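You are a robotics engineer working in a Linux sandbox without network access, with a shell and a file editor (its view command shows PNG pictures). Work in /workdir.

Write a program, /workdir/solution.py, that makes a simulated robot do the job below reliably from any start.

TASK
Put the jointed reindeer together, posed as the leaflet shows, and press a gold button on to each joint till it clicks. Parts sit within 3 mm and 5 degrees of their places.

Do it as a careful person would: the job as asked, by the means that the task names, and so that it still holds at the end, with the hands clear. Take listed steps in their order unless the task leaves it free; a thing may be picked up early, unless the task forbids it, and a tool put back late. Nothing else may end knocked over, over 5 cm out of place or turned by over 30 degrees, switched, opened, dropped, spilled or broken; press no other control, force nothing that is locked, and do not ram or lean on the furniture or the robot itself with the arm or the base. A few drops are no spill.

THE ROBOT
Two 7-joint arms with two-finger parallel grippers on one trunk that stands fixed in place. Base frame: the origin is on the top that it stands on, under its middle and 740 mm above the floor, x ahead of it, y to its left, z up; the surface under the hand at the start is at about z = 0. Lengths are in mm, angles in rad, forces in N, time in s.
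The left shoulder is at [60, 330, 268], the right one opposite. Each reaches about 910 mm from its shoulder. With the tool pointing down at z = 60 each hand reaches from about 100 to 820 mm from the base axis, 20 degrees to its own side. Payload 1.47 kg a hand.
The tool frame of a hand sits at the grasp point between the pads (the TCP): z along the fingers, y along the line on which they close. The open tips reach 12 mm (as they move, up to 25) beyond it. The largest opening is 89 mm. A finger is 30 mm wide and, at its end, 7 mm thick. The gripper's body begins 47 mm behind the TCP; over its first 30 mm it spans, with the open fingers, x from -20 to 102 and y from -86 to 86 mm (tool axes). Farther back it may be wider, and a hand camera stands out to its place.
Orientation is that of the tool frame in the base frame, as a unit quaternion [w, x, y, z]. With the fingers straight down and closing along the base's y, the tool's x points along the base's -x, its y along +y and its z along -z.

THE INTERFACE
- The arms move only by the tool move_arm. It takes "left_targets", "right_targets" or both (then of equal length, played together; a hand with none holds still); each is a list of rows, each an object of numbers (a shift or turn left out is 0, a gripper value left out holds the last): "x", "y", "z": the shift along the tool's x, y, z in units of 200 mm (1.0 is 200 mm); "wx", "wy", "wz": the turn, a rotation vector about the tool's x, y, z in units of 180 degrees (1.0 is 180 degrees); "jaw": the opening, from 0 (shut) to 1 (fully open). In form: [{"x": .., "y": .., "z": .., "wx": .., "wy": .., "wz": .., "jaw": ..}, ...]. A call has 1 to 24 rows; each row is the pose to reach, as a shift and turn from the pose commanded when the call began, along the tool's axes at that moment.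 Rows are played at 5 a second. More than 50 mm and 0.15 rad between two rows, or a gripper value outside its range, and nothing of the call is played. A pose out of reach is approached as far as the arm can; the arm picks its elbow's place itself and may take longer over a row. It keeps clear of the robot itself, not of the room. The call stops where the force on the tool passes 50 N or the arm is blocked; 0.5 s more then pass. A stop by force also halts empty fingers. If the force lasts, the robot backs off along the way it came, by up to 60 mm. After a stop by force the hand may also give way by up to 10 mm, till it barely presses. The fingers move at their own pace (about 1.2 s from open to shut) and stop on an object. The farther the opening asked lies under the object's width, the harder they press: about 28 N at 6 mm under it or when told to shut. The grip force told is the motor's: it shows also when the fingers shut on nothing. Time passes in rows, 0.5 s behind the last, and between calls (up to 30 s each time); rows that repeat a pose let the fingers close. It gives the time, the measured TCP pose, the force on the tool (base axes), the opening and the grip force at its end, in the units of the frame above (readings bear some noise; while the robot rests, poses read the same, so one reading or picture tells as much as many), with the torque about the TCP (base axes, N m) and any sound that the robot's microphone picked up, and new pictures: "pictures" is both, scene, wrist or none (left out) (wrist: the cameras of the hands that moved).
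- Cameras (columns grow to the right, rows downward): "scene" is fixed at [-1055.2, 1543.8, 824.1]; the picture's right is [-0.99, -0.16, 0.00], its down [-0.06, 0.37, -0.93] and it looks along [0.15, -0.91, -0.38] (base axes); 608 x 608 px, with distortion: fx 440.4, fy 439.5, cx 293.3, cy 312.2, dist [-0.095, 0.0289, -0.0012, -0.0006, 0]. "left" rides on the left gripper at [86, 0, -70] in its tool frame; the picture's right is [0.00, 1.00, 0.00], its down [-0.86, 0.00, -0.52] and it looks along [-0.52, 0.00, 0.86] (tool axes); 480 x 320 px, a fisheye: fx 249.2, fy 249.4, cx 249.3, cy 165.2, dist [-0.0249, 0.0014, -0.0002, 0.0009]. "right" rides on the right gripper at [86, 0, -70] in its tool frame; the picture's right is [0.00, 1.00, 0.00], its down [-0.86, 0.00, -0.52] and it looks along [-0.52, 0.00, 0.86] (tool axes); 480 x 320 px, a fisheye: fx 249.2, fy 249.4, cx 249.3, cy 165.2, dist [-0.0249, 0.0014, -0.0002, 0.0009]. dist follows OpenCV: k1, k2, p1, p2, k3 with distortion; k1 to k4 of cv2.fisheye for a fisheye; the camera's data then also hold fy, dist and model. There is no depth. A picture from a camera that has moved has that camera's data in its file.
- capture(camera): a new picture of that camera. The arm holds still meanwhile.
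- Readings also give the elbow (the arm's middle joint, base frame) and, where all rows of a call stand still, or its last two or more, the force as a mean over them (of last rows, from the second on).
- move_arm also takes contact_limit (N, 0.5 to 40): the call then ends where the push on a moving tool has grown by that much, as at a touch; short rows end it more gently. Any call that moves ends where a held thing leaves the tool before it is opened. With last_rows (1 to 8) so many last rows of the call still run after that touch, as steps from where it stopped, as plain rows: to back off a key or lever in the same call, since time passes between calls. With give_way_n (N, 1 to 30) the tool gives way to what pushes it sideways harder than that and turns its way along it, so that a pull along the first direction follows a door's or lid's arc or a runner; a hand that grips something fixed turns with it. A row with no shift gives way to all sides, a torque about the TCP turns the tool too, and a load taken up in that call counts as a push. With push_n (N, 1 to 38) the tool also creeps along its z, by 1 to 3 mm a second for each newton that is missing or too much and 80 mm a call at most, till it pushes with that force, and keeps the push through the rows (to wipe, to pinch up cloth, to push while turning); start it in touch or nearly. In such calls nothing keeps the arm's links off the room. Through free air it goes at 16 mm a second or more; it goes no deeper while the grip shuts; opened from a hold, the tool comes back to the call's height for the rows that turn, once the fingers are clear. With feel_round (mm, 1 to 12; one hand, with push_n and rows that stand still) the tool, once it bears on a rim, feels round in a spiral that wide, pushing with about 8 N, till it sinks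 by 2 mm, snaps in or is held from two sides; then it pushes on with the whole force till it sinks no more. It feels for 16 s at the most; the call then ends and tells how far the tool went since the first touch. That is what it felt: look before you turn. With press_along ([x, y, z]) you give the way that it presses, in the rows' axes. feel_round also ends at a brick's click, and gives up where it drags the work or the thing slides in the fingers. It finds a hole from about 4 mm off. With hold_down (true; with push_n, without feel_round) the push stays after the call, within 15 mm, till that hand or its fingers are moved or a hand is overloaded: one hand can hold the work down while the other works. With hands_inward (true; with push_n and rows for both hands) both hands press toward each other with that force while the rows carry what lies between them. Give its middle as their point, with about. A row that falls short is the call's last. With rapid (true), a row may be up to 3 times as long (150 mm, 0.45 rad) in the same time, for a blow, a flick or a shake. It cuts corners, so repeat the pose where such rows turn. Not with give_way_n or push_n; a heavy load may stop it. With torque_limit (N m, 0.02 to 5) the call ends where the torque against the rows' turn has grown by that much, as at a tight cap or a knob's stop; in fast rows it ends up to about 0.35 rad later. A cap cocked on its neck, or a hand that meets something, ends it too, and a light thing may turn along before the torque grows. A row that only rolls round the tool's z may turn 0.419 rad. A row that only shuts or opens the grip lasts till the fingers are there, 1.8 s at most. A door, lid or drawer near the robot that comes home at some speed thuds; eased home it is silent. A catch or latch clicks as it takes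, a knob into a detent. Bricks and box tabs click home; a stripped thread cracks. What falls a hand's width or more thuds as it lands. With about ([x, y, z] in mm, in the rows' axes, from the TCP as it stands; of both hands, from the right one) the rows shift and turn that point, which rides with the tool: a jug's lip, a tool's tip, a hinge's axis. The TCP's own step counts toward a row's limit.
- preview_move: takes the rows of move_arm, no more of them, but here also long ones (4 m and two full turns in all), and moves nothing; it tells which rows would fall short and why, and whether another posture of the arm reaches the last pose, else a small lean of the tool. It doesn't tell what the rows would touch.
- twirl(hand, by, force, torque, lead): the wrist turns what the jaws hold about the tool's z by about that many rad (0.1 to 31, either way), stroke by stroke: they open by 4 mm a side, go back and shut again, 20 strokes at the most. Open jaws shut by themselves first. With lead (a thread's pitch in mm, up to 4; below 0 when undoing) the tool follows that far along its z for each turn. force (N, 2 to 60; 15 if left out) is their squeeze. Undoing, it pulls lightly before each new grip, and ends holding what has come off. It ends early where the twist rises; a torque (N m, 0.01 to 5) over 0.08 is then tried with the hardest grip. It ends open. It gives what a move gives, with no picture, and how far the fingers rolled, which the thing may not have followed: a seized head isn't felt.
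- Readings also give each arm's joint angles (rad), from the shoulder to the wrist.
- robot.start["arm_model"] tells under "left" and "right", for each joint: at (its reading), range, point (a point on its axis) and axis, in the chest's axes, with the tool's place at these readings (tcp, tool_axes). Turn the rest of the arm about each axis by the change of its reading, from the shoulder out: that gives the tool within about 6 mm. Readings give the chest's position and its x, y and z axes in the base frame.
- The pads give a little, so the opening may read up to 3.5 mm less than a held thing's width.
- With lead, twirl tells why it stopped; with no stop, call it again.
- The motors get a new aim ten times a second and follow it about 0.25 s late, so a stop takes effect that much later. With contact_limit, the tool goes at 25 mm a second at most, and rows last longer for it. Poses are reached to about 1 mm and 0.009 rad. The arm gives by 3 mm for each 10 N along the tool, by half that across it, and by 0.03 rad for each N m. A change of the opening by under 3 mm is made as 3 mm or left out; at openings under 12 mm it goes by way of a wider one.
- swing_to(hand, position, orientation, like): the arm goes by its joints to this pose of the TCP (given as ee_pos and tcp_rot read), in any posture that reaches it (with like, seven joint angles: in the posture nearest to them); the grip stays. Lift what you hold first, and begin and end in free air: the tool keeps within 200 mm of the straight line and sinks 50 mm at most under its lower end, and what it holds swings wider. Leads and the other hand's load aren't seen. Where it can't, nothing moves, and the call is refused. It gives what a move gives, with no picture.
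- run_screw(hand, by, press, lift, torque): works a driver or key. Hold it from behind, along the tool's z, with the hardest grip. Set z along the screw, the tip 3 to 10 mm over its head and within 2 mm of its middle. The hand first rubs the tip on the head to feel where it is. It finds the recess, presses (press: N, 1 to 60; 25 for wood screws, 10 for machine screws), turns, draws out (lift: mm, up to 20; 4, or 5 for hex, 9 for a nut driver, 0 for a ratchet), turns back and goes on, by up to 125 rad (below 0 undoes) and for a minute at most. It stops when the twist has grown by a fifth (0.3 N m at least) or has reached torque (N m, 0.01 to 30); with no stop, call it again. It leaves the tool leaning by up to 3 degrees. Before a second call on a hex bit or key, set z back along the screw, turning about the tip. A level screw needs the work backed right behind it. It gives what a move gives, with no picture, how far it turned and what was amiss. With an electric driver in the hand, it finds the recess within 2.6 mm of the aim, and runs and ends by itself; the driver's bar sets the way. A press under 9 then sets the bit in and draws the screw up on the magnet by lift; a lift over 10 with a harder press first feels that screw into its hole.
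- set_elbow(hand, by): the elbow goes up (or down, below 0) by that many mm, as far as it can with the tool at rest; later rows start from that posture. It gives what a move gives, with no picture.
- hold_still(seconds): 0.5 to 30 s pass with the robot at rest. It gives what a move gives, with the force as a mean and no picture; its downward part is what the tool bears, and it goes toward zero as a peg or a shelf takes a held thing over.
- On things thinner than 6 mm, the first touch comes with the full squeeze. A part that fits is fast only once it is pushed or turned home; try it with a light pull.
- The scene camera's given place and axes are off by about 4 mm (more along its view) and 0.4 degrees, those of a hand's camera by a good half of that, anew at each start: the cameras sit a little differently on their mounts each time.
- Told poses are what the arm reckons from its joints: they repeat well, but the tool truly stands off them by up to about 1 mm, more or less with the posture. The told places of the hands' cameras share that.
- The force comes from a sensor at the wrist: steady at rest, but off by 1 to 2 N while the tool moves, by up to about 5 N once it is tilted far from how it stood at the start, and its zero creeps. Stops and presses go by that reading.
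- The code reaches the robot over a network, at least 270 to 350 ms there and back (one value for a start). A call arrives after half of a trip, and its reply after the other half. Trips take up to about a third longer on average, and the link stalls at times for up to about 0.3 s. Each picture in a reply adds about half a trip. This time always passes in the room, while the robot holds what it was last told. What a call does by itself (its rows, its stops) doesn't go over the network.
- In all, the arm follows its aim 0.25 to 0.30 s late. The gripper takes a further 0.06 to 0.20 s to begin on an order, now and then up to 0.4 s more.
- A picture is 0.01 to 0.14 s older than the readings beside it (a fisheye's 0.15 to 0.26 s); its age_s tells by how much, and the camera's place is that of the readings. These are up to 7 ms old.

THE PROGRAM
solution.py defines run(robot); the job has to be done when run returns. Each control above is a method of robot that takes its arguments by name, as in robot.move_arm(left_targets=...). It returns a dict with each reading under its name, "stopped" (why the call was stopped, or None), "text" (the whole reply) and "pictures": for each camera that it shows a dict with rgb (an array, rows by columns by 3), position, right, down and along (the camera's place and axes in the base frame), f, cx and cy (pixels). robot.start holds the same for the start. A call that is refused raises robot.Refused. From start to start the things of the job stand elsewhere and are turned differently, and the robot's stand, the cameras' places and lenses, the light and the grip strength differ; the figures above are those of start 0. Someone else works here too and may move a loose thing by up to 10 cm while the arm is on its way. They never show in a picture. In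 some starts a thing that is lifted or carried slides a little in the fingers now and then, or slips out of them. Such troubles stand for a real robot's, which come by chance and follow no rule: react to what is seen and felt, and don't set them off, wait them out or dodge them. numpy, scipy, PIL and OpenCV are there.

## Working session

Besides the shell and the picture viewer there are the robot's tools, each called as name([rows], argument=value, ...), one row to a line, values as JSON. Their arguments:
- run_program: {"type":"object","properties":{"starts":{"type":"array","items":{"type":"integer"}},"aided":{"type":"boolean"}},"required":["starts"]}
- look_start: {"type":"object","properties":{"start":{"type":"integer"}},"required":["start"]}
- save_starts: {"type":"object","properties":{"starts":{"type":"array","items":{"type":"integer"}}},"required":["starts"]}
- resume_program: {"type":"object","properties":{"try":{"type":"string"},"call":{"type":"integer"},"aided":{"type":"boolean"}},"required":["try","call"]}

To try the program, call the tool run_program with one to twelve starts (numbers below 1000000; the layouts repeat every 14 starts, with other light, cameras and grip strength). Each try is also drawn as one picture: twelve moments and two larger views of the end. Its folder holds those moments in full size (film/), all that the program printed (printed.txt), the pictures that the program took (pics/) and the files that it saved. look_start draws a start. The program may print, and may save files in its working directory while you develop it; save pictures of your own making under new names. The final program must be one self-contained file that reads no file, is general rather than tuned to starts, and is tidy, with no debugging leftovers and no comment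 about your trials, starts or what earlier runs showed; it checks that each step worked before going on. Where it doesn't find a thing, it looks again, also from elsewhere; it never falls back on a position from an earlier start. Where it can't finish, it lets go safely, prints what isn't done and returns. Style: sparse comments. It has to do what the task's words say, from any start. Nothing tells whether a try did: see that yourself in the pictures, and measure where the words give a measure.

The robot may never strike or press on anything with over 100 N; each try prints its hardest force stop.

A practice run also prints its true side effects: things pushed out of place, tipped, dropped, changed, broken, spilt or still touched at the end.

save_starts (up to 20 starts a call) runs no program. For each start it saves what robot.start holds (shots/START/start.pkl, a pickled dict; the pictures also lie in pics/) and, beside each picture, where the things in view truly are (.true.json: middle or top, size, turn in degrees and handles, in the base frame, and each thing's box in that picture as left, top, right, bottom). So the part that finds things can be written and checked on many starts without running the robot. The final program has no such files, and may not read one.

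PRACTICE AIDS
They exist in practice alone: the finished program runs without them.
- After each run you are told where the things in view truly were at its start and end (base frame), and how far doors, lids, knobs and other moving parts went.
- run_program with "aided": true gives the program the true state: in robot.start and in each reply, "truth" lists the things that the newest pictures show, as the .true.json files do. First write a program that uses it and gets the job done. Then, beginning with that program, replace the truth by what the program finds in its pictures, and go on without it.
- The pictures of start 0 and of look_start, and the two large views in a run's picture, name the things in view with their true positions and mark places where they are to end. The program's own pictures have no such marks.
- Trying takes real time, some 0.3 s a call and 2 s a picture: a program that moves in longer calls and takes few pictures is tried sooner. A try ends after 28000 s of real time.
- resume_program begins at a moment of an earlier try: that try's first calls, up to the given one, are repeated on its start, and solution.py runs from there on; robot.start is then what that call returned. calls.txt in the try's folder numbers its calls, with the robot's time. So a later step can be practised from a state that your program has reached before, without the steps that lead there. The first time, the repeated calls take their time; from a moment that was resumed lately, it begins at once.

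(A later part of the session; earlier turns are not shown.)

run_program(starts=[400,401,402,403,404,405,406,407,408,409])

```text
start 400: the program ran to its end; ended at 1177 s after 621 calls; force stops 0; side effects: none; picture: runs/046_start400/film.png
truly, at the start (base frame, mm): reindeer body middle [214.0, -5.0, 7.0], turned -62.0 degrees; reindeer hind leg middle [268.0, 360.0, 14.0], turned -83.0 degrees; reindeer hind leg middle [282.0, 247.0, 14.0], turned -83.0 degrees; reindeer foreleg middle [274.0, 303.0, 14.0], turned -83.0 degrees; reindeer foreleg middle [288.0, 190.0, 14.0], turned -83.0 degrees; reindeer tail middle [182.0, -182.0, 14.0], turned -97.0 degrees; reindeer head middle [186.0, -279.0, 14.0], turned -97.0 degrees; snap button middle [70.0, -113.0, 5.0], turned -123.0 degrees; snap button middle [4.0, 163.0, 5.0], turned -58.0 degrees; snap button middle [9.0, -221.0, 5.0], turned -123.0 degrees; snap button middle [13.0, 117.0, 5.0], turned -63.0 degrees; snap button middle [21.0, -259.0, 5.0], turned -80.0 degrees; snap button middle [157.0, 166.0, 5.0], turned -99.0 degrees; leaflet middle [509.0, -15.0, 131.0], turned -88.0 degrees; ribbed rest middle [278.0, 275.0, 6.0], turned 7.0 degrees; ribbed rest middle [187.0, -239.0, 6.0], turned -7.0 degrees
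truly, at the end (base frame, mm): reindeer body middle [220.0, 28.0, 7.0], turned -64.0 degrees; reindeer hind leg middle [156.0, 23.0, 6.0], turned -65.0 degrees; reindeer hind leg middle [140.0, 70.0, 6.0], turned -86.0 degrees; reindeer foreleg middle [203.0, -63.0, 6.0], turned -42.0 degrees; reindeer foreleg middle [177.0, -19.0, 6.0], turned -65.0 degrees; reindeer tail middle [212.0, 112.0, 6.0], turned -15.0 degrees; reindeer head middle [309.0, -32.0, 6.0], turned -74.0 degrees; snap button middle [208.0, 95.0, 13.0], turned 29.0 degrees; snap button middle [193.0, 39.0, 13.0], turned -179.0 degrees; snap button middle [230.0, -33.0, 13.0], turned -43.0 degrees; snap button middle [263.0, -19.0, 13.0], turned -33.0 degrees; snap button middle [180.0, 72.0, 13.0], turned -129.0 degrees; snap button middle [213.0, -2.0, 13.0], turned 21.0 degrees; ribbed rest middle [278.0, 275.0, 6.0], turned 7.0 degrees; ribbed rest middle [187.0, -239.0, 6.0], turned -7.0 degrees; leaflet middle [509.0, -15.0, 131.0], turned -88.0 degrees
Trying again: the pictures of the body do not agree
Trying again: stopped in row 3 (left hand): the held thing left the tool; the commanded pose is now the measured one
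The reindeer is finished.

start 401: the program ran to its end; ended at 923 s after 470 calls; force stops 0; side effects: none; picture: runs/046_start401/film.png
truly, at the start (base frame, mm): reindeer body middle [212.0, -362.0, 7.0], turned -119.0 degrees; reindeer hind leg middle [140.0, -7.0, 14.0], turned -75.0 degrees; reindeer hind leg middle [170.0, -117.0, 14.0], turned -75.0 degrees; reindeer foreleg middle [154.0, -63.0, 14.0], turned -75.0 degrees; reindeer foreleg middle [185.0, -173.0, 14.0], turned -75.0 degrees; reindeer tail middle [191.0, -579.0, 14.0], turned -75.0 degrees; reindeer head middle [231.0, -668.0, 14.0], turned -75.0 degrees; snap button middle [80.0, -656.0, 5.0], turned -76.0 degrees; leaflet middle [509.0, -341.0, 131.0], turned -85.0 degrees; ribbed rest middle [217.0, -630.0, 6.0], turned 15.0 degrees; ribbed rest middle [162.0, -90.0, 6.0], turned 15.0 degrees
truly, at the end (base frame, mm): reindeer body middle [285.0, -379.0, 7.0], turned -119.0 degrees; reindeer hind leg middle [244.0, -332.0, 6.0], turned -118.0 degrees; reindeer hind leg middle [273.0, -291.0, 6.0], turned -140.0 degrees; reindeer foreleg middle [201.0, -420.0, 6.0], turned -95.0 degrees; reindeer foreleg middle [221.0, -372.0, 6.0], turned -119.0 degrees; reindeer tail middle [349.0, -324.0, 6.0], turned -70.0 degrees; reindeer head middle [288.0, -487.0, 5.0], turned -128.0 degrees; snap button middle [241.0, -423.0, 13.0], turned -8.0 degrees; snap button middle [278.0, -351.0, 13.0], turned 15.0 degrees; snap button middle [332.0, -331.0, 13.0], turned -46.0 degrees; snap button middle [272.0, -442.0, 13.0], turned -140.0 degrees; snap button middle [256.0, -391.0, 13.0], turned 78.0 degrees; snap button middle [298.0, -322.0, 13.0], turned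 148.0 degrees; leaflet middle [509.0, -341.0, 131.0], turned -85.0 degrees; gift tag bundle middle [237.0, 375.0, 11.0], turned -86.0 degrees; red mailer right lid wing middle [253.0, 494.0, 1.0], turned to 0.0 degrees (shut 90.0, open 0.0)
truly, parts that move: red mailer right lid wing turns from 90 (shut) to 0 (open) degrees: 0 at the start, 0 to 0 on the way, 0 at the end; red mailer right back ear turns from 90 (shut) to 0 (open) degrees: 0 at the start, 0 to 0 on the way, 0 at the end; red mailer right inner wall turns from 90 (shut) to 0 (open) degrees: 0 at the start, 0 to 0 on the way, 0 at the end; red mailer tuck flap turns from 90 (shut) to 0 (open) degrees: -0 at the start, -0 to -0 on the way, -0 at the end; red mailer right wall top turns from 90 (shut) to 0 (open) degrees: 0 at the start, 0 to 0 on the way, 0 at the end; red mailer right outer wall turns from 90 (shut) to 0 (open) degrees: -0 at the start, -0 to -0 on the way, -0 at the end
The reindeer is finished.

start 402: the program ran to its end; ended at 1009 s after 532 calls; force stops 0; side effects: none; picture: runs/046_start402/film.png
truly, at the start (base frame, mm): reindeer body middle [192.0, -23.0, 7.0], turned -91.0 degrees; reindeer hind leg middle [305.0, 335.0, 14.0], turned -109.0 degrees; reindeer hind leg middle [267.0, 228.0, 14.0], turned -109.0 degrees; reindeer foreleg middle [285.0, 281.0, 14.0], turned -109.0 degrees; reindeer foreleg middle [247.0, 174.0, 14.0], turned -109.0 degrees; reindeer tail middle [204.0, -204.0, 14.0], turned -85.0 degrees; reindeer head middle [228.0, -298.0, 14.0], turned -85.0 degrees; snap button middle [32.0, -131.0, 5.0], turned -70.0 degrees; snap button middle [164.0, 278.0, 5.0], turned -112.0 degrees; snap button middle [47.0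, -176.0, 5.0], turned -73.0 degrees; snap button middle [140.0, 242.0, 5.0], turned -115.0 degrees; snap button middle [75.0, -222.0, 5.0], turned -99.0 degrees; snap button middle [27.0, 210.0, 5.0], turned -115.0 degrees; leaflet middle [506.0, -10.0, 131.0], turned -90.0 degrees; ribbed rest middle [221.0, -258.0, 6.0], turned 5.0 degrees; ribbed rest middle [276.0, 255.0, 6.0], turned -19.0 degrees
truly, at the end (base frame, mm): reindeer body middle [215.0, -26.0, 7.0], turned -91.0 degrees; reindeer hind leg middle [164.0, 49.0, 6.0], turned -115.0 degrees; reindeer hind leg middle [157.0, -1.0, 6.0], turned -93.0 degrees; reindeer foreleg middle [159.0, -100.0, 6.0], turned -69.0 degrees; reindeer foreleg middle [155.0, -48.0, 6.0], turned -92.0 degrees; reindeer tail middle [247.0, 53.0, 6.0], turned -42.0 degrees; reindeer head middle [268.0, -119.0, 6.0], turned -100.0 degrees; snap button middle [200.0, 31.0, 13.0], turned -100.0 degrees; snap button middle [233.0, -88.0, 13.0], turned -161.0 degrees; snap button middle [196.0, -4.0, 13.0], turned -133.0 degrees; snap button middle [197.0, -85.0, 13.0], turned 40.0 degrees; snap button middle [195.0, -50.0, 13.0], turned 29.0 degrees; snap button middle [235.0, 38.0, 13.0], turned -146.0 degrees; ribbed rest middle [276.0, 255.0, 6.0], turned -19.0 degrees; ribbed rest middle [221.0, -258.0, 6.0], turned 5.0 degrees; leaflet middle [506.0, -10.0, 131.0], turned -90.0 degrees
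The reindeer is finished.

start 403: the program ran to its end; ended at 947 s after 509 calls; force stops 0; side effects: none; picture: runs/046_start403/film.png
truly, at the start (base frame, mm): reindeer body middle [203.0, -359.0, 7.0], turned -78.0 degrees; reindeer hind leg middle [216.0, -48.0, 14.0], turned -56.0 degrees; reindeer hind leg middle [280.0, -143.0, 14.0], turned -56.0 degrees; reindeer foreleg middle [248.0, -97.0, 14.0], turned -56.0 degrees; reindeer foreleg middle [311.0, -191.0, 14.0], turned -56.0 degrees; reindeer tail middle [281.0, -547.0, 14.0], turned -112.0 degrees; reindeer head middle [259.0, -641.0, 14.0], turned -112.0 degrees; snap button middle [127.0, -460.0, 5.0], turned -60.0 degrees; snap button middle [-13.0, -512.0, 5.0], turned -76.0 degrees; snap button middle [-11.0, -210.0, 5.0], turned -68.0 degrees; snap button middle [150.0, -596.0, 5.0], turned -118.0 degrees; ribbed rest middle [271.0, -603.0, 6.0], turned -22.0 degrees; ribbed rest middle [263.0, -120.0, 6.0], turned 34.0 degrees; leaflet middle [508.0, -448.0, 131.0], turned -85.0 degrees
truly, at the end (base frame, mm): reindeer body middle [277.0, -373.0, 7.0], turned -92.0 degrees; reindeer hind leg middle [219.0, -349.0, 6.0], turned -92.0 degrees; reindeer hind leg middle [226.0, -300.0, 6.0], turned -112.0 degrees; reindeer foreleg middle [220.0, -447.0, 6.0], turned -69.0 degrees; reindeer foreleg middle [217.0, -396.0, 6.0], turned -92.0 degrees; reindeer tail middle [310.0, -296.0, 6.0], turned -43.0 degrees; reindeer head middle [327.0, -469.0, 6.0], turned -103.0 degrees; snap button middle [293.0, -435.0, 13.0], turned 150.0 degrees; snap button middle [298.0, -309.0, 13.0], turned -152.0 degrees; snap button middle [257.0, -432.0, 13.0], turned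 -106.0 degrees; snap button middle [257.0, -397.0, 13.0], turned -158.0 degrees; snap button middle [263.0, -316.0, 13.0], turned -29.0 degrees; snap button middle [259.0, -351.0, 13.0], turned -38.0 degrees; gift tag bundle middle [237.0, 375.0, 11.0], turned -86.0 degrees; leaflet middle [508.0, -448.0, 131.0], turned -85.0 degrees; red mailer right lid wing middle [253.0, 494.0, 1.0], turned to 0.0 degrees (shut 90.0, open 0.0)
truly, parts that move: red mailer right lid wing turns from 90 (shut) to 0 (open) degrees: 0 at the start, 0 to 0 on the way, 0 at the end; red mailer right back ear turns from 90 (shut) to 0 (open) degrees: 0 at the start, 0 to 0 on the way, 0 at the end; red mailer right inner wall turns from 90 (shut) to 0 (open) degrees: 0 at the start, 0 to 0 on the way, 0 at the end; red mailer right wall top turns from 90 (shut) to 0 (open) degrees: 0 at the start, 0 to 0 on the way, 0 at the end; red mailer right outer wall turns from 90 (shut) to 0 (open) degrees: -0 at the start, -0 to -0 on the way, -0 at the end
The reindeer is finished.

start 404: the program ran to its end; ended at 1273 s after 664 calls; force stops 0; side effects: none; picture: runs/046_start404/film.png
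truly, at the start (base frame, mm): reindeer body middle [147.0, 11.0, 7.0], turned -56.0 degrees; reindeer hind leg middle [260.0, 346.0, 14.0], turned -115.0 degrees; reindeer hind leg middle [212.0, 242.0, 14.0], turned -115.0 degrees; reindeer foreleg middle [236.0, 294.0, 14.0], turned -115.0 degrees; reindeer foreleg middle [188.0, 190.0, 14.0], turned -115.0 degrees; reindeer tail middle [236.0, -202.0, 14.0], turned -119.0 degrees; reindeer head middle [202.0, -293.0, 14.0], turned -119.0 degrees; leaflet middle [521.0, -47.0, 131.0], turned -91.0 degrees; ribbed rest middle [224.0, 268.0, 6.0], turned -25.0 degrees; ribbed rest middle [219.0, -257.0, 6.0], turned -29.0 degrees
truly, at the end (base frame, mm): reindeer body middle [225.0, 29.0, 7.0], turned -56.0 degrees; reindeer hind leg middle [140.0, 59.0, 6.0], turned -78.0 degrees; reindeer hind leg middle [163.0, 14.0, 6.0], turned -55.0 degrees; reindeer foreleg middle [189.0, -26.0, 6.0], turned -54.0 degrees; reindeer foreleg middle [222.0, -64.0, 6.0], turned -32.0 degrees; reindeer tail middle [205.0, 111.0, 6.0], turned -8.0 degrees; reindeer head middle [321.0, -18.0, 6.0], turned -66.0 degrees; snap button middle [243.0, -30.0, 13.0], turned 168.0 degrees; snap button middle [204.0, 93.0, 13.0], turned 124.0 degrees; snap button middle [274.0, -12.0, 13.0], turned 58.0 degrees; snap button middle [222.0, -2.0, 13.0], turned -54.0 degrees; snap button middle [179.0, 66.0, 13.0], turned -119.0 degrees; snap button middle [196.0, 36.0, 13.0], turned 149.0 degrees; ribbed rest middle [224.0, 268.0, 6.0], turned -25.0 degrees; ribbed rest middle [219.0, -257.0, 6.0], turned -29.0 degrees; leaflet middle [521.0, -47.0, 131.0], turned -91.0 degrees
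Trying again: the hind leg is not where it was
Trying again: the foreleg is not on its peg
Trying again: the button did not click
The reindeer is finished.

start 405: the program ran to its end; ended at 901 s after 469 calls; force stops 0; side effects: none; picture: runs/046_start405/film.png
truly, at the start (base frame, mm): reindeer body middle [206.0, -375.0, 7.0], turned -101.0 degrees; reindeer hind leg middle [229.0, -34.0, 14.0], turned -98.0 degrees; reindeer hind leg middle [212.0, -147.0, 14.0], turned -98.0 degrees; reindeer foreleg middle [220.0, -91.0, 14.0], turned -98.0 degrees; reindeer foreleg middle [203.0, -204.0, 14.0], turned -98.0 degrees; reindeer tail middle [234.0, -562.0, 14.0], turned -98.0 degrees; reindeer head middle [235.0, -660.0, 14.0], turned -98.0 degrees; snap button middle [86.0, -520.0, 5.0], turned -87.0 degrees; snap button middle [114.0, -218.0, 5.0], turned -72.0 degrees; snap button middle [8.0, -507.0, 5.0], turned -65.0 degrees; snap button middle [9.0, -237.0, 5.0], turned -86.0 degrees; snap button middle [17.0, -663.0, 5.0], turned -77.0 degrees; ribbed rest middle [215.0, -119.0, 6.0], turned -8.0 degrees; ribbed rest middle [238.0, -620.0, 6.0], turned -8.0 degrees; leaflet middle [518.0, -335.0, 131.0], turned -89.0 degrees
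truly, at the end (base frame, mm): reindeer body middle [273.0, -392.0, 7.0], turned -101.0 degrees; reindeer hind leg middle [234.0, -311.0, 6.0], turned -123.0 degrees; reindeer hind leg middle [219.0, -358.0, 6.0], turned -102.0 degrees; reindeer foreleg middle [204.0, -456.0, 6.0], turned -78.0 degrees; reindeer foreleg middle [209.0, -405.0, 6.0], turned -101.0 degrees; reindeer tail middle [317.0, -321.0, 6.0], turned -52.0 degrees; reindeer head middle [307.0, -494.0, 6.0], turned -111.0 degrees; snap button middle [279.0, -456.0, 13.0], turned -86.0 degrees; snap button middle [303.0, -332.0, 13.0], turned 18.0 degrees; snap button middle [267.0, -333.0, 13.0], turned 55.0 degrees; snap button middle [258.0, -367.0, 13.0], turned -130.0 degrees; snap button middle [244.0, -447.0, 13.0], turned -75.0 degrees; snap button middle [249.0, -412.0, 13.0], turned 145.0 degrees; gift tag bundle middle [237.0, 375.0, 11.0], turned -86.0 degrees; leaflet middle [518.0, -335.0, 131.0], turned -89.0 degrees; red mailer right lid wing middle [253.0, 494.0, 1.0], turned to 0.0 degrees (shut 90.0, open 0.0)
truly, parts that move: red mailer right lid wing turns from 90 (shut) to 0 (open) degrees: 0 at the start, 0 to 0 on the way, 0 at the end; red mailer right back ear turns from 90 (shut) to 0 (open) degrees: 0 at the start, 0 to 0 on the way, 0 at the end; red mailer right inner wall turns from 90 (shut) to 0 (open) degrees: 0 at the start, 0 to 0 on the way, 0 at the end; red mailer right wall top turns from 90 (shut) to 0 (open) degrees: 0 at the start, 0 to 0 on the way, 0 at the end; red mailer right outer wall turns from 90 (shut) to 0 (open) degrees: -0 at the start, -0 to -0 on the way, -0 at the end; red mailer tuck flap turns from 90 (shut) to 0 (open) degrees: -0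 at the start, -0 to -0 on the way, -0 at the end
The reindeer is finished.

start 406: the program ran to its end; ended at 990 s after 499 calls; force stops 0; side effects: none; picture: runs/046_start406/film.png
truly, at the start (base frame, mm): reindeer body middle [196.0, -419.0, 7.0], turned -91.0 degrees; reindeer hind leg middle [188.0, -72.0, 14.0], turned -72.0 degrees; reindeer hind leg middle [223.0, -181.0, 14.0], turned -72.0 degrees; reindeer foreleg middle [205.0, -127.0, 14.0], turned -72.0 degrees; reindeer foreleg middle [240.0, -236.0, 14.0], turned -72.0 degrees; reindeer tail middle [194.0, -599.0, 14.0], turned -90.0 degrees; reindeer head middle [209.0, -695.0, 14.0], turned -90.0 degrees; leaflet middle [494.0, -438.0, 131.0], turned -86.0 degrees; ribbed rest middle [213.0, -154.0, 6.0], turned 18.0 degrees; ribbed rest middle [206.0, -655.0, 6.0], turned 0.0 degrees
truly, at the end (base frame, mm): reindeer body middle [270.0, -437.0, 7.0], turned -91.0 degrees; reindeer hind leg middle [212.0, -413.0, 6.0], turned -92.0 degrees; reindeer hind leg middle [219.0, -363.0, 6.0], turned -114.0 degrees; reindeer foreleg middle [214.0, -511.0, 6.0], turned -68.0 degrees; reindeer foreleg middle [210.0, -460.0, 6.0], turned -91.0 degrees; reindeer tail middle [302.0, -359.0, 6.0], turned -42.0 degrees; reindeer head middle [322.0, -531.0, 6.0], turned -101.0 degrees; snap button middle [250.0, -461.0, 13.0], turned -175.0 degrees; snap button middle [290.0, -373.0, 13.0], turned -171.0 degrees; snap button middle [255.0, -380.0, 13.0], turned 3.0 degrees; snap button middle [251.0, -496.0, 13.0], turned 148.0 degrees; snap button middle [251.0, -415.0, 13.0], turned 4.0 degrees; snap button middle [287.0, -499.0, 13.0], turned -178.0 degrees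; gift tag bundle middle [237.0, 375.0, 11.0], turned -86.0 degrees; leaflet middle [494.0, -438.0, 131.0], turned -86.0 degrees; red mailer right lid wing middle [253.0, 494.0, 1.0], turned to 0.0 degrees (shut 90.0, open 0.0)
truly, parts that move: red mailer right lid wing turns from 90 (shut) to 0 (open) degrees: 0 at the start, 0 to 0 on the way, 0 at the end; red mailer right back ear turns from 90 (shut) to 0 (open) degrees: 0 at the start, 0 to 0 on the way, 0 at the end; red mailer right inner wall turns from 90 (shut) to 0 (open) degrees: 0 at the start, 0 to 0 on the way, 0 at the end; red mailer right outer wall turns from 90 (shut) to 0 (open) degrees: -0 at the start, -0 to -0 on the way, -0 at the end; red mailer tuck flap turns from 90 (shut) to 0 (open) degrees: -0 at the start, -0 to -0 on the way, -0 at the end; red mailer right wall top turns from 90 (shut) to 0 (open) degrees: 0 at the start, 0 to 0 on the way, 0 at the end
The reindeer is finished.

start 407: the program ran to its end; ended at 783 s after 443 calls; force stops 0; side effects: none; picture: runs/046_start407/film.png
truly, at the start (base frame, mm): reindeer body middle [144.0, -75.0, 7.0], turned 93.0 degrees; reindeer hind leg middle [215.0, -455.0, 14.0], turned 91.0 degrees; reindeer hind leg middle [212.0, -341.0, 14.0], turned 91.0 degrees; reindeer foreleg middle [214.0, -397.0, 14.0], turned 91.0 degrees; reindeer foreleg middle [212.0, -283.0, 14.0], turned 91.0 degrees; reindeer tail middle [231.0, 81.0, 14.0], turned 91.0 degrees; reindeer head middle [214.0, 177.0, 14.0], turned 91.0 degrees; snap button middle [288.0, 18.0, 5.0], turned 99.0 degrees; snap button middle [288.0, -201.0, 5.0], turned 69.0 degrees; snap button middle [312.0, 105.0, 5.0], turned 107.0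 degrees; snap button middle [331.0, -169.0, 5.0], turned 91.0 degrees; snap button middle [368.0, 130.0, 5.0], turned 87.0 degrees; snap button middle [371.0, -349.0, 5.0], turned 56.0 degrees; ribbed rest middle [214.0, -369.0, 6.0], turned -179.0 degrees; ribbed rest middle [218.0, 137.0, 6.0], turned -179.0 degrees
truly, at the end (base frame, mm): reindeer body middle [179.0, -97.0, 7.0], turned 80.0 degrees; reindeer hind leg middle [233.0, -131.0, 6.0], turned 77.0 degrees; reindeer hind leg middle [218.0, -178.0, 6.0], turned 56.0 degrees; reindeer foreleg middle [246.0, -34.0, 6.0], turned 101.0 degrees; reindeer foreleg middle [242.0, -84.0, 6.0], turned 78.0 degrees; reindeer tail middle [136.0, -170.0, 6.0], turned 129.0 degrees; reindeer head middle [142.0, 3.0, 6.0], turned 70.0 degrees; snap button middle [186.0, -156.0, 13.0], turned 39.0 degrees; snap button middle [150.0, -158.0, 13.0], turned 70.0 degrees; snap button middle [202.0, -77.0, 13.0], turned -103.0 degrees; snap button middle [171.0, -34.0, 13.0], turned -28.0 degrees; snap button middle [195.0, -122.0, 13.0], turned 174.0 degrees; snap button middle [207.0, -42.0, 13.0], turned -124.0 degrees; ribbed rest middle [214.0, -369.0, 6.0], turned -179.0 degrees; ribbed rest middle [218.0, 137.0, 6.0], turned -179.0 degrees
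truly, parts that move: red mailer right inner wall turns from 90 (shut) to 0 (open) degrees: 0 at the start, 0 to 0 on the way, 0 at the end
The reindeer is finished.

start 408: the program ran to its end; ended at 991 s after 526 calls; force stops 0; side effects: none; picture: runs/046_start408/film.png
truly, at the start (base frame, mm): reindeer body middle [192.0, 2.0, 7.0], turned -87.0 degrees; reindeer hind leg middle [186.0, 339.0, 14.0], turned -84.0 degrees; reindeer hind leg middle [198.0, 226.0, 14.0], turned -84.0 degrees; reindeer foreleg middle [192.0, 282.0, 14.0], turned -84.0 degrees; reindeer foreleg middle [204.0, 169.0, 14.0], turned -84.0 degrees; reindeer tail middle [233.0, -185.0, 14.0], turned -58.0 degrees; reindeer head middle [297.0, -258.0, 14.0], turned -58.0 degrees; snap button middle [113.0, -170.0, 5.0], turned -89.0 degrees; snap button middle [134.0, -131.0, 5.0], turned -68.0 degrees; snap button middle [39.0, 142.0, 5.0], turned -127.0 degrees; snap button middle [53.0, -145.0, 5.0], turned -105.0 degrees; snap button middle [78.0, 226.0, 5.0], turned -121.0 degrees; leaflet middle [501.0, -8.0, 131.0], turned -88.0 degrees; ribbed rest middle [273.0, -226.0, 6.0], turned 32.0 degrees; ribbed rest middle [195.0, 254.0, 6.0], turned 6.0 degrees
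truly, at the end (base frame, mm): reindeer body middle [216.0, 16.0, 7.0], turned -87.0 degrees; reindeer hind leg middle [156.0, 36.0, 6.0], turned -89.0 degrees; reindeer hind leg middle [160.0, 86.0, 6.0], turned -110.0 degrees; reindeer foreleg middle [165.0, -62.0, 6.0], turned -64.0 degrees; reindeer foreleg middle [158.0, -12.0, 6.0], turned -87.0 degrees; reindeer tail middle [243.0, 96.0, 6.0], turned -38.0 degrees; reindeer head middle [273.0, -75.0, 6.0], turned -98.0 degrees; snap button middle [237.0, -44.0, 13.0], turned -30.0 degrees; snap button middle [198.0, -9.0, 13.0], turned -82.0 degrees; snap button middle [197.0, 72.0, 13.0], turned -69.0 degrees; snap button middle [196.0, 37.0, 13.0], turned 52.0 degrees; snap button middle [232.0, 81.0, 13.0], turned -75.0 degrees; snap button middle [201.0, -44.0, 13.0], turned -149.0 degrees; ribbed rest middle [273.0, -226.0, 6.0], turned 32.0 degrees; ribbed rest middle [195.0, 254.0, 6.0], turned 6.0 degrees; leaflet middle [501.0, -8.0, 131.0], turned -88.0 degrees
The reindeer is finished.

start 409: the program ran to its end; ended at 976 s after 486 calls; force stops 0; side effects: none; picture: runs/046_start409/film.png
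truly, at the start (base frame, mm): reindeer body middle [192.0, -386.0, 7.0], turned -108.0 degrees; reindeer hind leg middle [140.0, -57.0, 14.0], turned -73.0 degrees; reindeer hind leg middle [173.0, -166.0, 14.0], turned -73.0 degrees; reindeer foreleg middle [156.0, -113.0, 14.0], turned -73.0 degrees; reindeer foreleg middle [190.0, -222.0, 14.0], turned -73.0 degrees; reindeer tail middle [209.0, -583.0, 14.0], turned -69.0 degrees; reindeer head middle [258.0, -668.0, 14.0], turned -69.0 degrees; snap button middle [96.0, -607.0, 5.0], turned -118.0 degrees; snap button middle [-3.0, -226.0, 5.0], turned -112.0 degrees; snap button middle [105.0, -661.0, 5.0], turned -124.0 degrees; snap button middle [-7.0, -132.0, 5.0], turned -104.0 degrees; snap button middle [9.0, -523.0, 5.0], turned -127.0 degrees; snap button middle [8.0, -88.0, 5.0], turned -98.0 degrees; ribbed rest middle [164.0, -139.0, 6.0], turned 17.0 degrees; ribbed rest middle [240.0, -631.0, 6.0], turned 21.0 degrees
truly, at the end (base frame, mm): reindeer body middle [272.0, -393.0, 7.0], turned -108.0 degrees; reindeer hind leg middle [223.0, -353.0, 6.0], turned -109.0 degrees; reindeer hind leg middle [244.0, -307.0, 6.0], turned -131.0 degrees; reindeer foreleg middle [197.0, -449.0, 6.0], turned -84.0 degrees; reindeer foreleg middle [207.0, -399.0, 6.0], turned -107.0 degrees; reindeer tail middle [324.0, -327.0, 6.0], turned -59.0 degrees; reindeer head middle [295.0, -498.0, 6.0], turned -118.0 degrees; snap button middle [309.0, -337.0, 13.0], turned 62.0 degrees; snap button middle [237.0, -444.0, 13.0], turned -7.0 degrees; snap button middle [271.0, -457.0, 13.0], turned -94.0 degrees; snap button middle [246.0, -411.0, 13.0], turned 46.0 degrees; snap button middle [273.0,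 -334.0, 13.0], turned -7.0 degrees; snap button middle [260.0, -367.0, 13.0], turned -161.0 degrees; gift tag bundle middle [237.0, 375.0, 11.0], turned -86.0 degrees; leaflet middle [513.0, -429.0, 131.0], turned -93.0 degrees; red mailer right lid wing middle [253.0, 494.0, 1.0], turned to 0.0 degrees (shut 90.0, open 0.0)
truly, parts that move: red mailer right lid wing turns from 90 (shut) to 0 (open) degrees: 0 at the start, 0 to 0 on the way, 0 at the end; red mailer right back ear turns from 90 (shut) to 0 (open) degrees: 0 at the start, 0 to 0 on the way, 0 at the end; red mailer right inner wall turns from 90 (shut) to 0 (open) degrees: 0 at the start, 0 to 0 on the way, 0 at the end; red mailer right wall top turns from 90 (shut) to 0 (open) degrees: 0 at the start, 0 to 0 on the way, 0 at the end; red mailer right outer wall turns from 90 (shut) to 0 (open) degrees: -0 at the start, -0 to -0 on the way, -0 at the end; red mailer tuck flap turns from 90 (shut) to 0 (open) degrees: -0 at the start, -0 to -0 on the way, -0 at the end
The reindeer is finished.
```

```bash
cp /workdir/solution.py /workdir/dev/solution_r046.py; sed -n 400,830p /workdir/solution.py
```

```text
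        order = order[((self.chain.slack(aims) > 0.1) & (elbow > 445) & (swivel < SWIVEL) & (p[:, 2] > wanted[1] + 20)
                       & (inset(self.room.mat, p) > wanted[2]))[order]]
        aims = aims[order[np.geomspace(600, len(order) + 599, 1500).astype(int) - 600]]
        trees = [[(start, None)], [(goal, None)]]
        for n, aim in enumerate([*aims[self.clearance(aims) > wanted[0]], *np.repeat(known, 2, 0)]):
            for tree in trees[::1 if n % 2 else -1]:
                near = tree[int((np.abs(np.array([node[0] for node in tree]) - aim) @ EFFORT).argmin())]
                aim, met = free(near[0], aim)
                tree.append((aim, near))
            if met:
                break
        else:
            return None
        path = []
        for tree in trees:
            node, path = tree[-1], path[::-1]
            while node:
                path.append(node[0])
                node = node[1]
        for _ in range(40):
            i, j = sorted(rng.choice(len(path) - 1, 2))
            a, b = (path[k] + (path[k + 1] - path[k]) * rng.random() for k in (i, j))
            if j > i and free(a, b)[1]:
                path[i + 1:j + 1] = [a, b]
        out = [0]
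        while out[-1] < len(path) - 1:
            last = out[-1]
            out.append(next(j for j in range(len(path) - 1, last, -1) if j == last + 1 or free(path[last], path[j])[1]))
        return [path[i] for i in out]


def hull(circles):
    around = np.linspace(0, 2 * np.pi, 72, endpoint=False)
    points = np.vstack([np.c_[x + r * np.cos(around), y + r * np.sin(around)] for x, y, r in circles])
    return cv2.convexHull(points.astype(np.float32))[:, 0].astype(float)


def inside(polygon, points):
    side = np.roll(polygon, -1, 0) - polygon
    out = np.c_[side[:, 1], -side[:, 0]]
    return (points[..., :2] @ out.T <= (polygon * out).sum(1)).all(-1)


def tint(rgb, mat):
    """Red over green and green over blue, as logarithms, against the mat's colour."""
    return -np.diff(np.log((rgb + 8) / (mat + 8)), axis=-1)


def circle(count):
    around = np.linspace(0, 2 * np.pi, count, endpoint=False)
    return np.c_[np.cos(around), np.sin(around), 0 * around]


class Plate:
    """A flat part, with its painted face (side 1) or its plain back (-1) up. The frame lies in the upper face."""
    height, spare, all_round, yaws = THICK, 3.3, False, np.linspace(0, 2 * np.pi, 60, endpoint=False)

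    def __init__(self, name, side=1, spacing=1.5):
        self.name, self.up, self.rests = name, side * UP, [(THICK, 0.)] + [(REST + THICK, 0.)] * (name != 'body')
        self.holds = [(side * x, y, np.radians(90 + side * (along - 90)), width) for x, y, along, width in HOLDS[name]]
        self.solid, self.paint = ([(c, hull(np.multiply(circles, (side, 1, 1)))) for c, circles in group]
                                  for group in DRAWINGS[name])
        if side < 0:
            self.solid, self.paint = [(BACKS[name], polygon) for _, polygon in self.solid], self.paint[-1:]
        points, normals = [], []
        for _, polygon in self.solid + self.paint:
            ring = np.vstack([polygon, polygon[0]])
            side = np.diff(ring, axis=0)
            run = np.r_[0, np.cumsum(norm(side))]
            at = np.arange(0.3, run[-1], min(spacing, run[-1] / 20))
            points.append(np.c_[np.interp(at, run, ring[:, 0]), np.interp(at, run, ring[:, 1]), 0 * at])
            way = (side / norm(side)[:, None])[np.searchsorted(run, at) - 1]
            normals.append(np.c_[way[:, 1], -way[:, 0], 0 * at])
        points, normals = np.vstack(points), np.vstack(normals)
        deep, within, beyond, far = (self.colour_at(points + normals * d) for d in (-1.5, -0.15, 0.15, 1.5))
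        keep = (norm(within - beyond) > 45) & within.any(1) & (deep == within).all(1) & (far == beyond).all(1)
        self.points, self.normals, self.within, self.beyond = points[keep], normals[keep], within[keep], beyond[keep]
        self.rim = ~self.beyond.any(1)
        self.corners = np.vstack([self.points, self.points - UP * THICK])
        grid = np.mgrid[-100:101:CELL, -100:101:CELL, 0:1].reshape(3, -1).T
        self.area = grid[self.covers(grid)]
        self.middle = self.area.mean(0)
        self.tint = tint(self.colour_at(self.area), np.array(COLOURS['mat']))

    def covers(self, points):
        return np.any([inside(polygon, points) for _, polygon in self.solid], 0)

    def colour_at(self, points):
        out = np.zeros(points.shape[:-1] + (3,))
        for colour, polygon in self.solid + self.paint:
            out[inside(polygon, points)] = COLOURS[colour]
        return out * self.covers(points)[..., None]

    def less(self, cover):
        """The same part, without what lies under or next to the given places."""
        rest, tree = copy.copy(self), KDTree(cover)
        for fields in (('points', 'normals', 'within', 'beyond', 'rim'), ('area', 'tint')):
            keep = tree.query(getattr(self, fields[0]))[0] > 6
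            for field in fields:
                setattr(rest, field, getattr(self, field)[keep])
        return rest

    def edges(self, eye):
        """Clean edges as seen from the eye: points, outward normals and the change of colour, where known."""
        wall = self.rim & (((eye - self.points) * self.normals).sum(1) * THICK > 0.3 * max(eye[2], 1))
        keep = ~wall | self.all_round
        change = (self.beyond - self.within) * ~self.rim[:, None]
        return (self.points - UP * THICK * wall[:, None])[keep], self.normals[keep], change[keep]


class Button:
    """A gold button, upright or tipped over about y. The frame lies at the foot of an upright one's shallow dome."""
    name, radius, height, middle, ring, holds = 'button', 7., 8.3, np.zeros(3), circle(48), HOLDS['button']

    def __init__(self, quarters=0):
        R = turn(1, quarters * np.pi / 2).round()
        self.up, self.spare = R[:, 2], (4.5, 9., 7.5)[quarters]
        self.own = frame(self.up * (self.height - 5) + UP * ((self.radius if self.up[0] else 5) - self.height), R)
        self.top, self.foot = self.ring * self.radius, self.ring * self.radius - UP * self.height
        self.corners = carry(self.own, np.vstack([self.top, self.foot]))
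        self.points, self.normals, self.yaws, self.rests = self.top, self.ring, [0.], [(self.height, 0.)]
        if self.up[0]:
            square = self.ring / np.abs(self.ring).max(1, keepdims=True)
            self.points, self.normals, self.yaws = square * (4.7, self.radius, 0), np.trunc(square), HEADINGS / 2
            self.rests.append((self.height, np.pi))
        self.area = np.vstack([self.points[::8] * 0.3, self.points[::3] * 0.78])
        self.tint = np.tile(tint(np.array(COLOURS['brass']), np.array(COLOURS['mat'])), (len(self.area), 1))

    def edges(self, eye):
        eye = carry(inv(self.own), eye)
        near, rise = self.ring @ eye > self.radius, eye[2] / norm(eye)
        top, foot = near & (rise > -0.93) | (rise > 0.25), near & (rise < 0.93) | (rise < -0.25)
        side = np.cross(UP, eye) / norm(eye[:2])
        sides = np.repeat([side, -side], 4, 0)
        drop = UP * self.height * np.tile([0.2, 0.4, 0.6, 0.8], 2)[:, None]
        points = np.vstack([self.top[top], self.foot[foot], sides * self.radius - drop])
        normals = np.vstack([self.ring[top], self.ring[foot], sides])
        return carry(self.own, points), normals @ self.own[:3, :3].T, 0 * points

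    def wrong_way_round(self, view, pose):
        """Whether the end that faces the camera has the hole where it should have the dome, or the reverse."""
        own = pose @ self.own
        eye = carry(inv(own), view.pose[:3, 3])
        domed = eye[2] > 0
        end = own if domed else backed(own, self.height)
        middle, ring = (view.sample(view.rgb, view.project(carry(end, r * circle(12))))[:, 0] for r in (1, 5))
        return abs(eye[2]) > 0.15 * norm(eye) and (middle.mean() < 0.6 * np.median(ring)) == domed


class View:
    """A hand camera's picture; pose takes the camera's frame to the base frame."""

    def __init__(self, picture, tcp, fix, calibrated):
        self.calibrated = calibrated
        axes = Rotation.from_matrix(np.c_[picture['right'], picture['down'], picture['along']]).as_matrix()
        self.tool = frame(tcp, axes @ MOUNT.T)
        self.pose = self.tool @ frame(LENS, MOUNT) @ fix
        self.focal, self.centre = np.array([picture['f'], picture['fy']]), np.array([picture['cx'], picture['cy']])
        self.dist = np.r_[np.array(picture['dist'], float)[::-1], 1]
        self.rgb = cv2.GaussianBlur(np.asarray(picture['rgb'], np.float32), (0, 0), 0.6)
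        rows, cols = np.indices(self.rgb.shape[:2])
        self.clear = (norm((np.dstack([cols, rows]) - self.centre) / self.focal) < 0.95).astype(np.uint8)
        self.clear[:3] = self.clear[-3:] = self.clear[:, :3] = self.clear[:, -3:] = 0

    def pixels(self, c):
        radius = np.hypot(c[..., 0], c[..., 1]) + 1e-9
        angle = np.minimum(np.arctan2(radius, c[..., 2]), 1.5)
        return self.centre + self.focal * c[..., :2] * (angle * np.polyval(self.dist, angle ** 2) / radius)[..., None]

    def project(self, points):
        return self.pixels(carry(inv(self.pose), points))

    def tints(self, points):
        """Tints at places, and whether they show. The mat, the bluest thing there is, serves as the reference."""
        pixels = cv2.blur(self.rgb, (5, 5))[(self.clear > 0) & (self.rgb[..., 2] > 0.3 * self.rgb.mean())][::7]
        order = np.argsort(pixels[:, 2] / (pixels[:, 0] + 1))
        mat, uv = np.median(pixels[order[int(0.82 * len(order)):]], 0), self.project(points)
        return tint(self.sample(self.rgb, uv), mat), self.sample(self.clear, uv) > 0

    def hide(self, points):
        cv2.fillConvexPoly(self.clear, cv2.convexHull(self.project(points).round().astype(np.int32)), 0)

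    def hide_balls(self, balls):
        around = np.linspace(0, 2 * np.pi, 12, endpoint=False)[:, None]
        for *centre, radius in balls:
            way = centre - self.pose[:3, 3]
            if way @ self.pose[:3, 2] > 0.2 * norm(way):
                _, u, v = np.linalg.svd([way])[2]
                outline = centre + (radius + 6) * (u * np.cos(around) + v * np.sin(around))
                self.hide(np.maximum(outline, (-np.inf, -np.inf, 10)))

    def hide_fingers(self, tool, width):
        y, z = width / 2, tip_reach(width)
        for side in (-1, 1):
            for section in ([(y - 1.5, z + 1), (y + 10, z + 1), (y - 1.5, z - 42), (y + 17, z - 42)],
                            [(y - 2, z - 38), (y + 20, z - 38), (0, -70), (80, -70)]):
                self.hide(carry(tool, [(x, side * a, b) for x in (-17, 17) for a, b in section]))

    def sample(self, image, uv):
        values = cv2.remap(image, np.array(uv, np.float32, ndmin=3, order='C'), None, cv2.INTER_LINEAR)
        return values.reshape(uv.shape[:-1] + image.shape[2:])

    def match(self, model, seen, span):
        """Looks for the model's edges up to span pixels from where the pose `seen` (camera frame) puts them."""
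        points, normals, change = model.edges(inv(seen)[:3, 3])
        uv = self.pixels(carry(seen, points))
        along = self.pixels(carry(seen, points + 0.1 * np.cross(model.up, normals))) - uv
        along /= norm(along)[:, None] + 1e-9
        across = along[:, ::-1] * [1, -1]
        across *= np.sign(((self.pixels(carry(seen, points + 0.1 * normals)) - uv) * across).sum(1))[:, None]
        shown = self.sample(self.clear, uv) > 0
        steps = np.arange(-span - 1, span + 1.1, 0.5)
        line = uv[:, None] + steps[:, None] * across[:, None]
        profile = sum(self.sample(self.rgb, line + s * along[:, None]) for s in (-1, 0, 1)) / 3
        slope = (profile[:, 2:] - profile[:, :-2]) / (profile.mean((1, 2))[:, None, None] + 15)
        known = change.any(1)
        expected = (change / (norm(change)[:, None] + 1e-9))[:, None]
        strength = np.where(known[:, None], (slope * expected).sum(2), norm(slope))
        a, b, c = strength[:, :-2], strength[:, 1:-1], strength[:, 2:]
        score = b * ((b >= a) & (b > c)) * np.exp(-0.7 * (steps[2:-2] / span) ** 2)
        k, n = score.argmax(1), np.arange(len(uv))
        a, b, c = a[n, k], b[n, k], c[n, k]
        shift = steps[k + 2] + 0.25 * np.clip((a - c) / np.minimum(a - 2 * b + c, -1e-6), -1, 1)
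        weight = np.clip((b - 0.04) / 0.1, 0, 1) * (score[n, k] > 0) * np.where(known, 1, 0.7)
        return points[shown], (uv + shift[:, None] * across)[shown], across[shown], weight[shown]


def adjust(sights, sigma, spans=(6, 4, 2.5, 2)):
    """Fits parameters with prior spread sigma. A sight is (view, model, function from them to pose in the camera).

    Returns the parameters and the share of visible edges that were met."""
    sigma = np.array(sigma, float)
    x, share = np.zeros(len(sigma)), 0.
    for span in spans:
        found = [view.match(model, seen(x * sigma), span) for view, model, seen in sights]
        weight = np.concatenate([f[3] for f in found])
        if len(weight) < 8:
            return x * sigma, 0.

        def misses(x):
            return np.concatenate([((view.pixels(carry(seen(x * sigma), points)) - uv) * across).sum(1)
                                   for (view, _, seen), (points, uv, across, _) in zip(sights, found)])

        miss = misses(x)
        J = np.stack([(misses(x + 1e-3 * e) - miss) / 1e-3 for e in np.eye(len(x))], 1)
        step = np.zeros(len(x))
        for soft in np.geomspace(span, max(span / 5, 0.5), 8):
            w = weight / (1 + ((miss + J @ step) / soft) ** 2) ** 2
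            step = -np.linalg.solve(J.T @ (J * w[:, None]) + np.eye(len(x)), J.T @ (w * miss) + x)
        x += step
        share = np.mean((np.abs(miss + J @ step) < 1) & (weight > 0.2))
    return x * sigma, share


def locate(model, views, guess, sigma, spans=(6, 4, 2.5, 2)):
    """A thing's pose. An uncalibrated camera may stand some way off along its view."""
    def sight(view):
        seen = inv(view.pose) @ guess
        return view, model, lambda x: raised(seen @ nudge(x[:6]), 0 if view.calibrated else x[6])

    x, share = adjust([sight(view) for view in views], (*sigma, 4), spans)
    return guess @ nudge(x[:6]), share


def relocate(model, view, guess, sigma=LEVEL):
    """Pose and share of edges met for a thing that is at or near the guess."""
    tries = [locate(model, [view], guess, sigma, spans) for spans in ((4, 3, 2), (12, 8, 5, 3, 2))]
    return max(tries, key=lambda found: found[1])


def at_height(model, view, pose, z):
    """The pose, slid along the line of sight till the thing's middle is at a height."""
    middle = carry(pose, model.middle)
    ray = middle - view.pose[:3, 3]
    return frame(ray * (z - middle[2]) / ray[2]) @ pose


def locate_aslant(model, views, guess):
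    """The pose of a thing that may lie on or lean against another; the guess is a flat one from the first picture."""
    model, axis, tries = copy.copy(model), turn(2, model.holds[0][2])[:, 0], []
    model.all_round = True
    for lift, roll in itertools.product((2, 8, 14), (0,) if model.name == 'button' else (0, 0.3, -0.3, 0.6, -0.6)):
        pose = at_height(model, views[0], guess, model.height + lift) @ about(model.middle, axis * roll)
        tries.append(locate(model, views, pose, FREE, (12, 9, 7, 5, 3, 2)))
    return locate(model, views, max(tries, key=lambda found: found[1])[0], FREE, (5, 3, 2))


def lattice(low, high, z, cell=CELL):
    x, y = np.meshgrid(np.arange(low[0], high[0], cell), np.arange(low[1], high[1], cell), indexing='ij')
    return np.dstack([x, y, 0 * x + z])


def suspects(model, view, low, high, count):
    """Flat poses at which the picture's edges and tints are most like the model's."""
    eye = view.pose[:3, 3]
    grid = lattice(np.maximum(low, eye[:2] - 1.8 * eye[2]), np.minimum(high, eye[:2] + 1.8 * eye[2]), 10.)
    if min(grid.shape[:2]) < 10:
        return []
    tints, shown = view.tints(grid)
    light = np.log(view.sample(cv2.GaussianBlur(view.rgb, (0, 0), 150 / eye[2]), view.project(grid)) + 15)
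    gx, gy = np.gradient(light, axis=(0, 1))
    grain = np.dstack([(gx * gx - gy * gy).sum(2), 2 * (gx * gy).sum(2)])
    grain /= (gx * gx + gy * gy).sum(2, keepdims=True) + 0.015
    tints = np.clip(tints, -0.8, 1.3)
    image = np.dstack([grain, tints, (tints ** 2).sum(2), shown]) * ndimage.binary_erosion(shown)[..., None]
    size = [fft.next_fast_len(n + 46, True) for n in shown.shape]
    spectrum = fft.rfft2(image.astype(np.float32).transpose(2, 0, 1), size)
    scores = []
    for yaw in model.yaws:
        T = flat(0, 0, 0, yaw) @ frame(-model.middle)
        doubled = 2 * (np.arctan2(model.normals[:, 1], model.normals[:, 0]) + yaw)
        lines = np.c_[np.cos(doubled), np.sin(doubled)] / len(doubled)
        paint = np.c_[2 * model.tint, -np.ones(len(model.area)), 0.25 - (model.tint ** 2).sum(1)] / len(model.area)
        kernel = np.zeros((*size, 6), np.float32)
        for points, part, values in ((model.points, kernel[..., :2], lines), (model.area, kernel[..., 2:], paint)):
            np.add.at(part, tuple((carry(T, points)[:, :2] / CELL).round().astype(int).T), values)
        total = (spectrum * fft.rfft2(kernel.transpose(2, 0, 1).copy()).conj()).sum(0)
        scores.append(fft.irfft2(total, size)[:shown.shape[0], :shown.shape[1]])
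    scores = np.array(scores)
    peaks = np.argwhere((scores == ndimage.maximum_filter(scores, (9, 5, 5), mode='wrap')) & (scores > 0.2))
    peaks = sorted(peaks, key=lambda at: -scores[tuple(at)])[:count]
    return [flat(*grid[i, j], model.yaws[k]) @ frame(-model.middle) for k, i, j in peaks]


def likeness(model, view, pose):
    """From 0 to 1: how well the tints at the pose are the model's, and whether enough of it shows."""
    tints, shown = view.tints(carry(pose, model.area))
    if shown.mean() < 0.3:
        return 0.
    miss = norm(tints - model.tint)[shown] / (0.2 + 0.35 * norm(model.tint).mean())
    return np.exp(-0.5 * miss ** 2).mean() * min(shown.mean() + 0.35, 1)


def detect(models, views, low, high, count):
    """(score, pose, model) of one kind of thing, in any of the ways in which it may lie; best first.

    They are sought in the first picture and checked in the others."""
    view, found = views[0], []
    lifts = (0, THICK, 2 * THICK) if len(views) > 1 else (0,)
    for model in models:
        for guess, (z, yaw), lift in itertools.product(suspects(model, view, low, high, count), model.rests, lifts):
            guess = at_height(model, view, guess, z + lift) @ flat(0, 0, 0, yaw)
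            spans = np.geomspace(max(1100 / norm((guess - view.pose)[:3, 3]), 3), 2, 4)
            pose, share = locate(model, [view], guess, LEVEL, spans)
            if len(views) > 1:
                pose, share = locate(model, views, pose, LEVEL, (3, 2))
            doubt = 0.3 * (model.name == 'button' and any(model.wrong_way_round(one, pose) for one in views))
            doubt += 0.08 * model.up[0] / len(views) ** 2
            found.append((share * likeness(model, view, pose) - doubt, pose, model))
    out, apart = [], 10 if models[0].name == 'button' else 30
    for score, pose, model in sorted(found, key=lambda one: -one[0]):
        if all(norm(carry(pose, model.middle) - carry(at, other.middle)) > apart for _, at, other in out):
            out.append((score, pose, model))
    return out


class Table:
    """The work mat: where it lies, the room around it and what is on it."""

    def __init__(self, views, body, columns):
        grid = lattice((-400, -1300), (900, 1300), 0., 4.)
        steps, light, weight = np.zeros((2, *grid.shape[:2])), np.zeros(grid.shape[:2]), np.full(grid.shape[:2], 1e-3)
        for view in views:
            uv = view.project(grid)
            blue = np.log(view.sample(view.rgb, uv)[..., 2] + 10)
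            shown = ndimage.binary_erosion(view.sample(view.clear, uv) > 0, iterations=2)
            steps += np.clip(np.gradient(blue), -0.1, 0.1) * shown
            light, weight = light + blue * shown, weight + shown
        a, b = (MAT_SIZE // 4).astype(int)
        along_y = ndimage.uniform_filter1d(steps[0] / weight, b, 1, origin=-(b // 2))
        along_x = ndimage.uniform_filter1d(steps[1] / weight, a, 0, origin=-(a // 2))
        score = along_y[a:, :-b] - along_y[:-a, :-b] + along_x[:-a, b:] - along_x[:-a, :-b]
        corner = grid[:-a, :-b, :2]
        score[(np.abs(corner + MAT_SIZE / 2 - body[:2, 3]) > MAT_SIZE / 2 - 30).any(2)] = -1
        i, j = np.unravel_index(score.argmax(), score.shape)
        self.mat = self.low, self.high = corner[i, j], corner[i, j] + MAT_SIZE
        self.columns = columns

        # The dark floor shows past the open side; leaflets and a wall stand past the other.
        past = [light[k:k + 20, j:j + b].sum() / weight[k:k + 20, j:j + b].sum() for k in (i - 30, i + a + 10)]
        low, high = np.minimum(self.low - (230, 145), -NEAR), np.maximum(self.high + (230, 145), NEAR)
        if past[0] < past[1]:
            self.room = Room((low - (300, 0), high), self.mat, [(1, self.high[0])])
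        else:
            self.room = Room((low, high + (300, 0)), self.mat, [(-1, self.low[0])])
        self.grid = lattice(self.low - 40, self.high + 40, 2.)
        self.taken = np.ones(self.grid.shape[:2], bool)
        for view in views:
            self.note(view)

    def note(self, view):
        tints, shown = view.tints(self.grid)
        shown &= norm(self.grid[..., :2] - view.pose[:2, 3]) < 1.4 * view.pose[2, 3]
        self.taken[shown] = ndimage.binary_opening(norm(tints) > 0.27, np.ones((2, 2)))[shown]

    def cells(self, points):
        at = ((points[..., :2] - self.grid[0, 0, :2]) / CELL).round().astype(int)
        at = np.clip(at, 0, np.array(self.taken.shape) - 1)
        return at[..., 0], at[..., 1]

    def distances(self, points):
        free = np.ones_like(self.taken)
        free[self.cells(points)] = False
        return ndimage.distance_transform_edt(free) * CELL

    def leeway(self, points, without):
        """How far places are from any thing, the one that covers `without` left aside."""
        others = self.taken & (self.distances(without) > 8)
        return (ndimage.distance_transform_edt(~others) * CELL)[self.cells(points)]

    def outward(self, place):
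        away = np.r_[place[:2] - self.columns[self.off_columns(place).argmin()], 0]
        return away / norm(away)

    def off_columns(self, points):
        """Distances from the left arm's foot, the right arm's and the mast's."""
        return norm(points[..., None, :2] - self.columns)


class Trouble(Exception):
    """A step did not work."""


class OutOfReach(Trouble):
    """There is no way to a place."""


class Missing(Trouble):
    """A search of the whole mat found nothing."""
```

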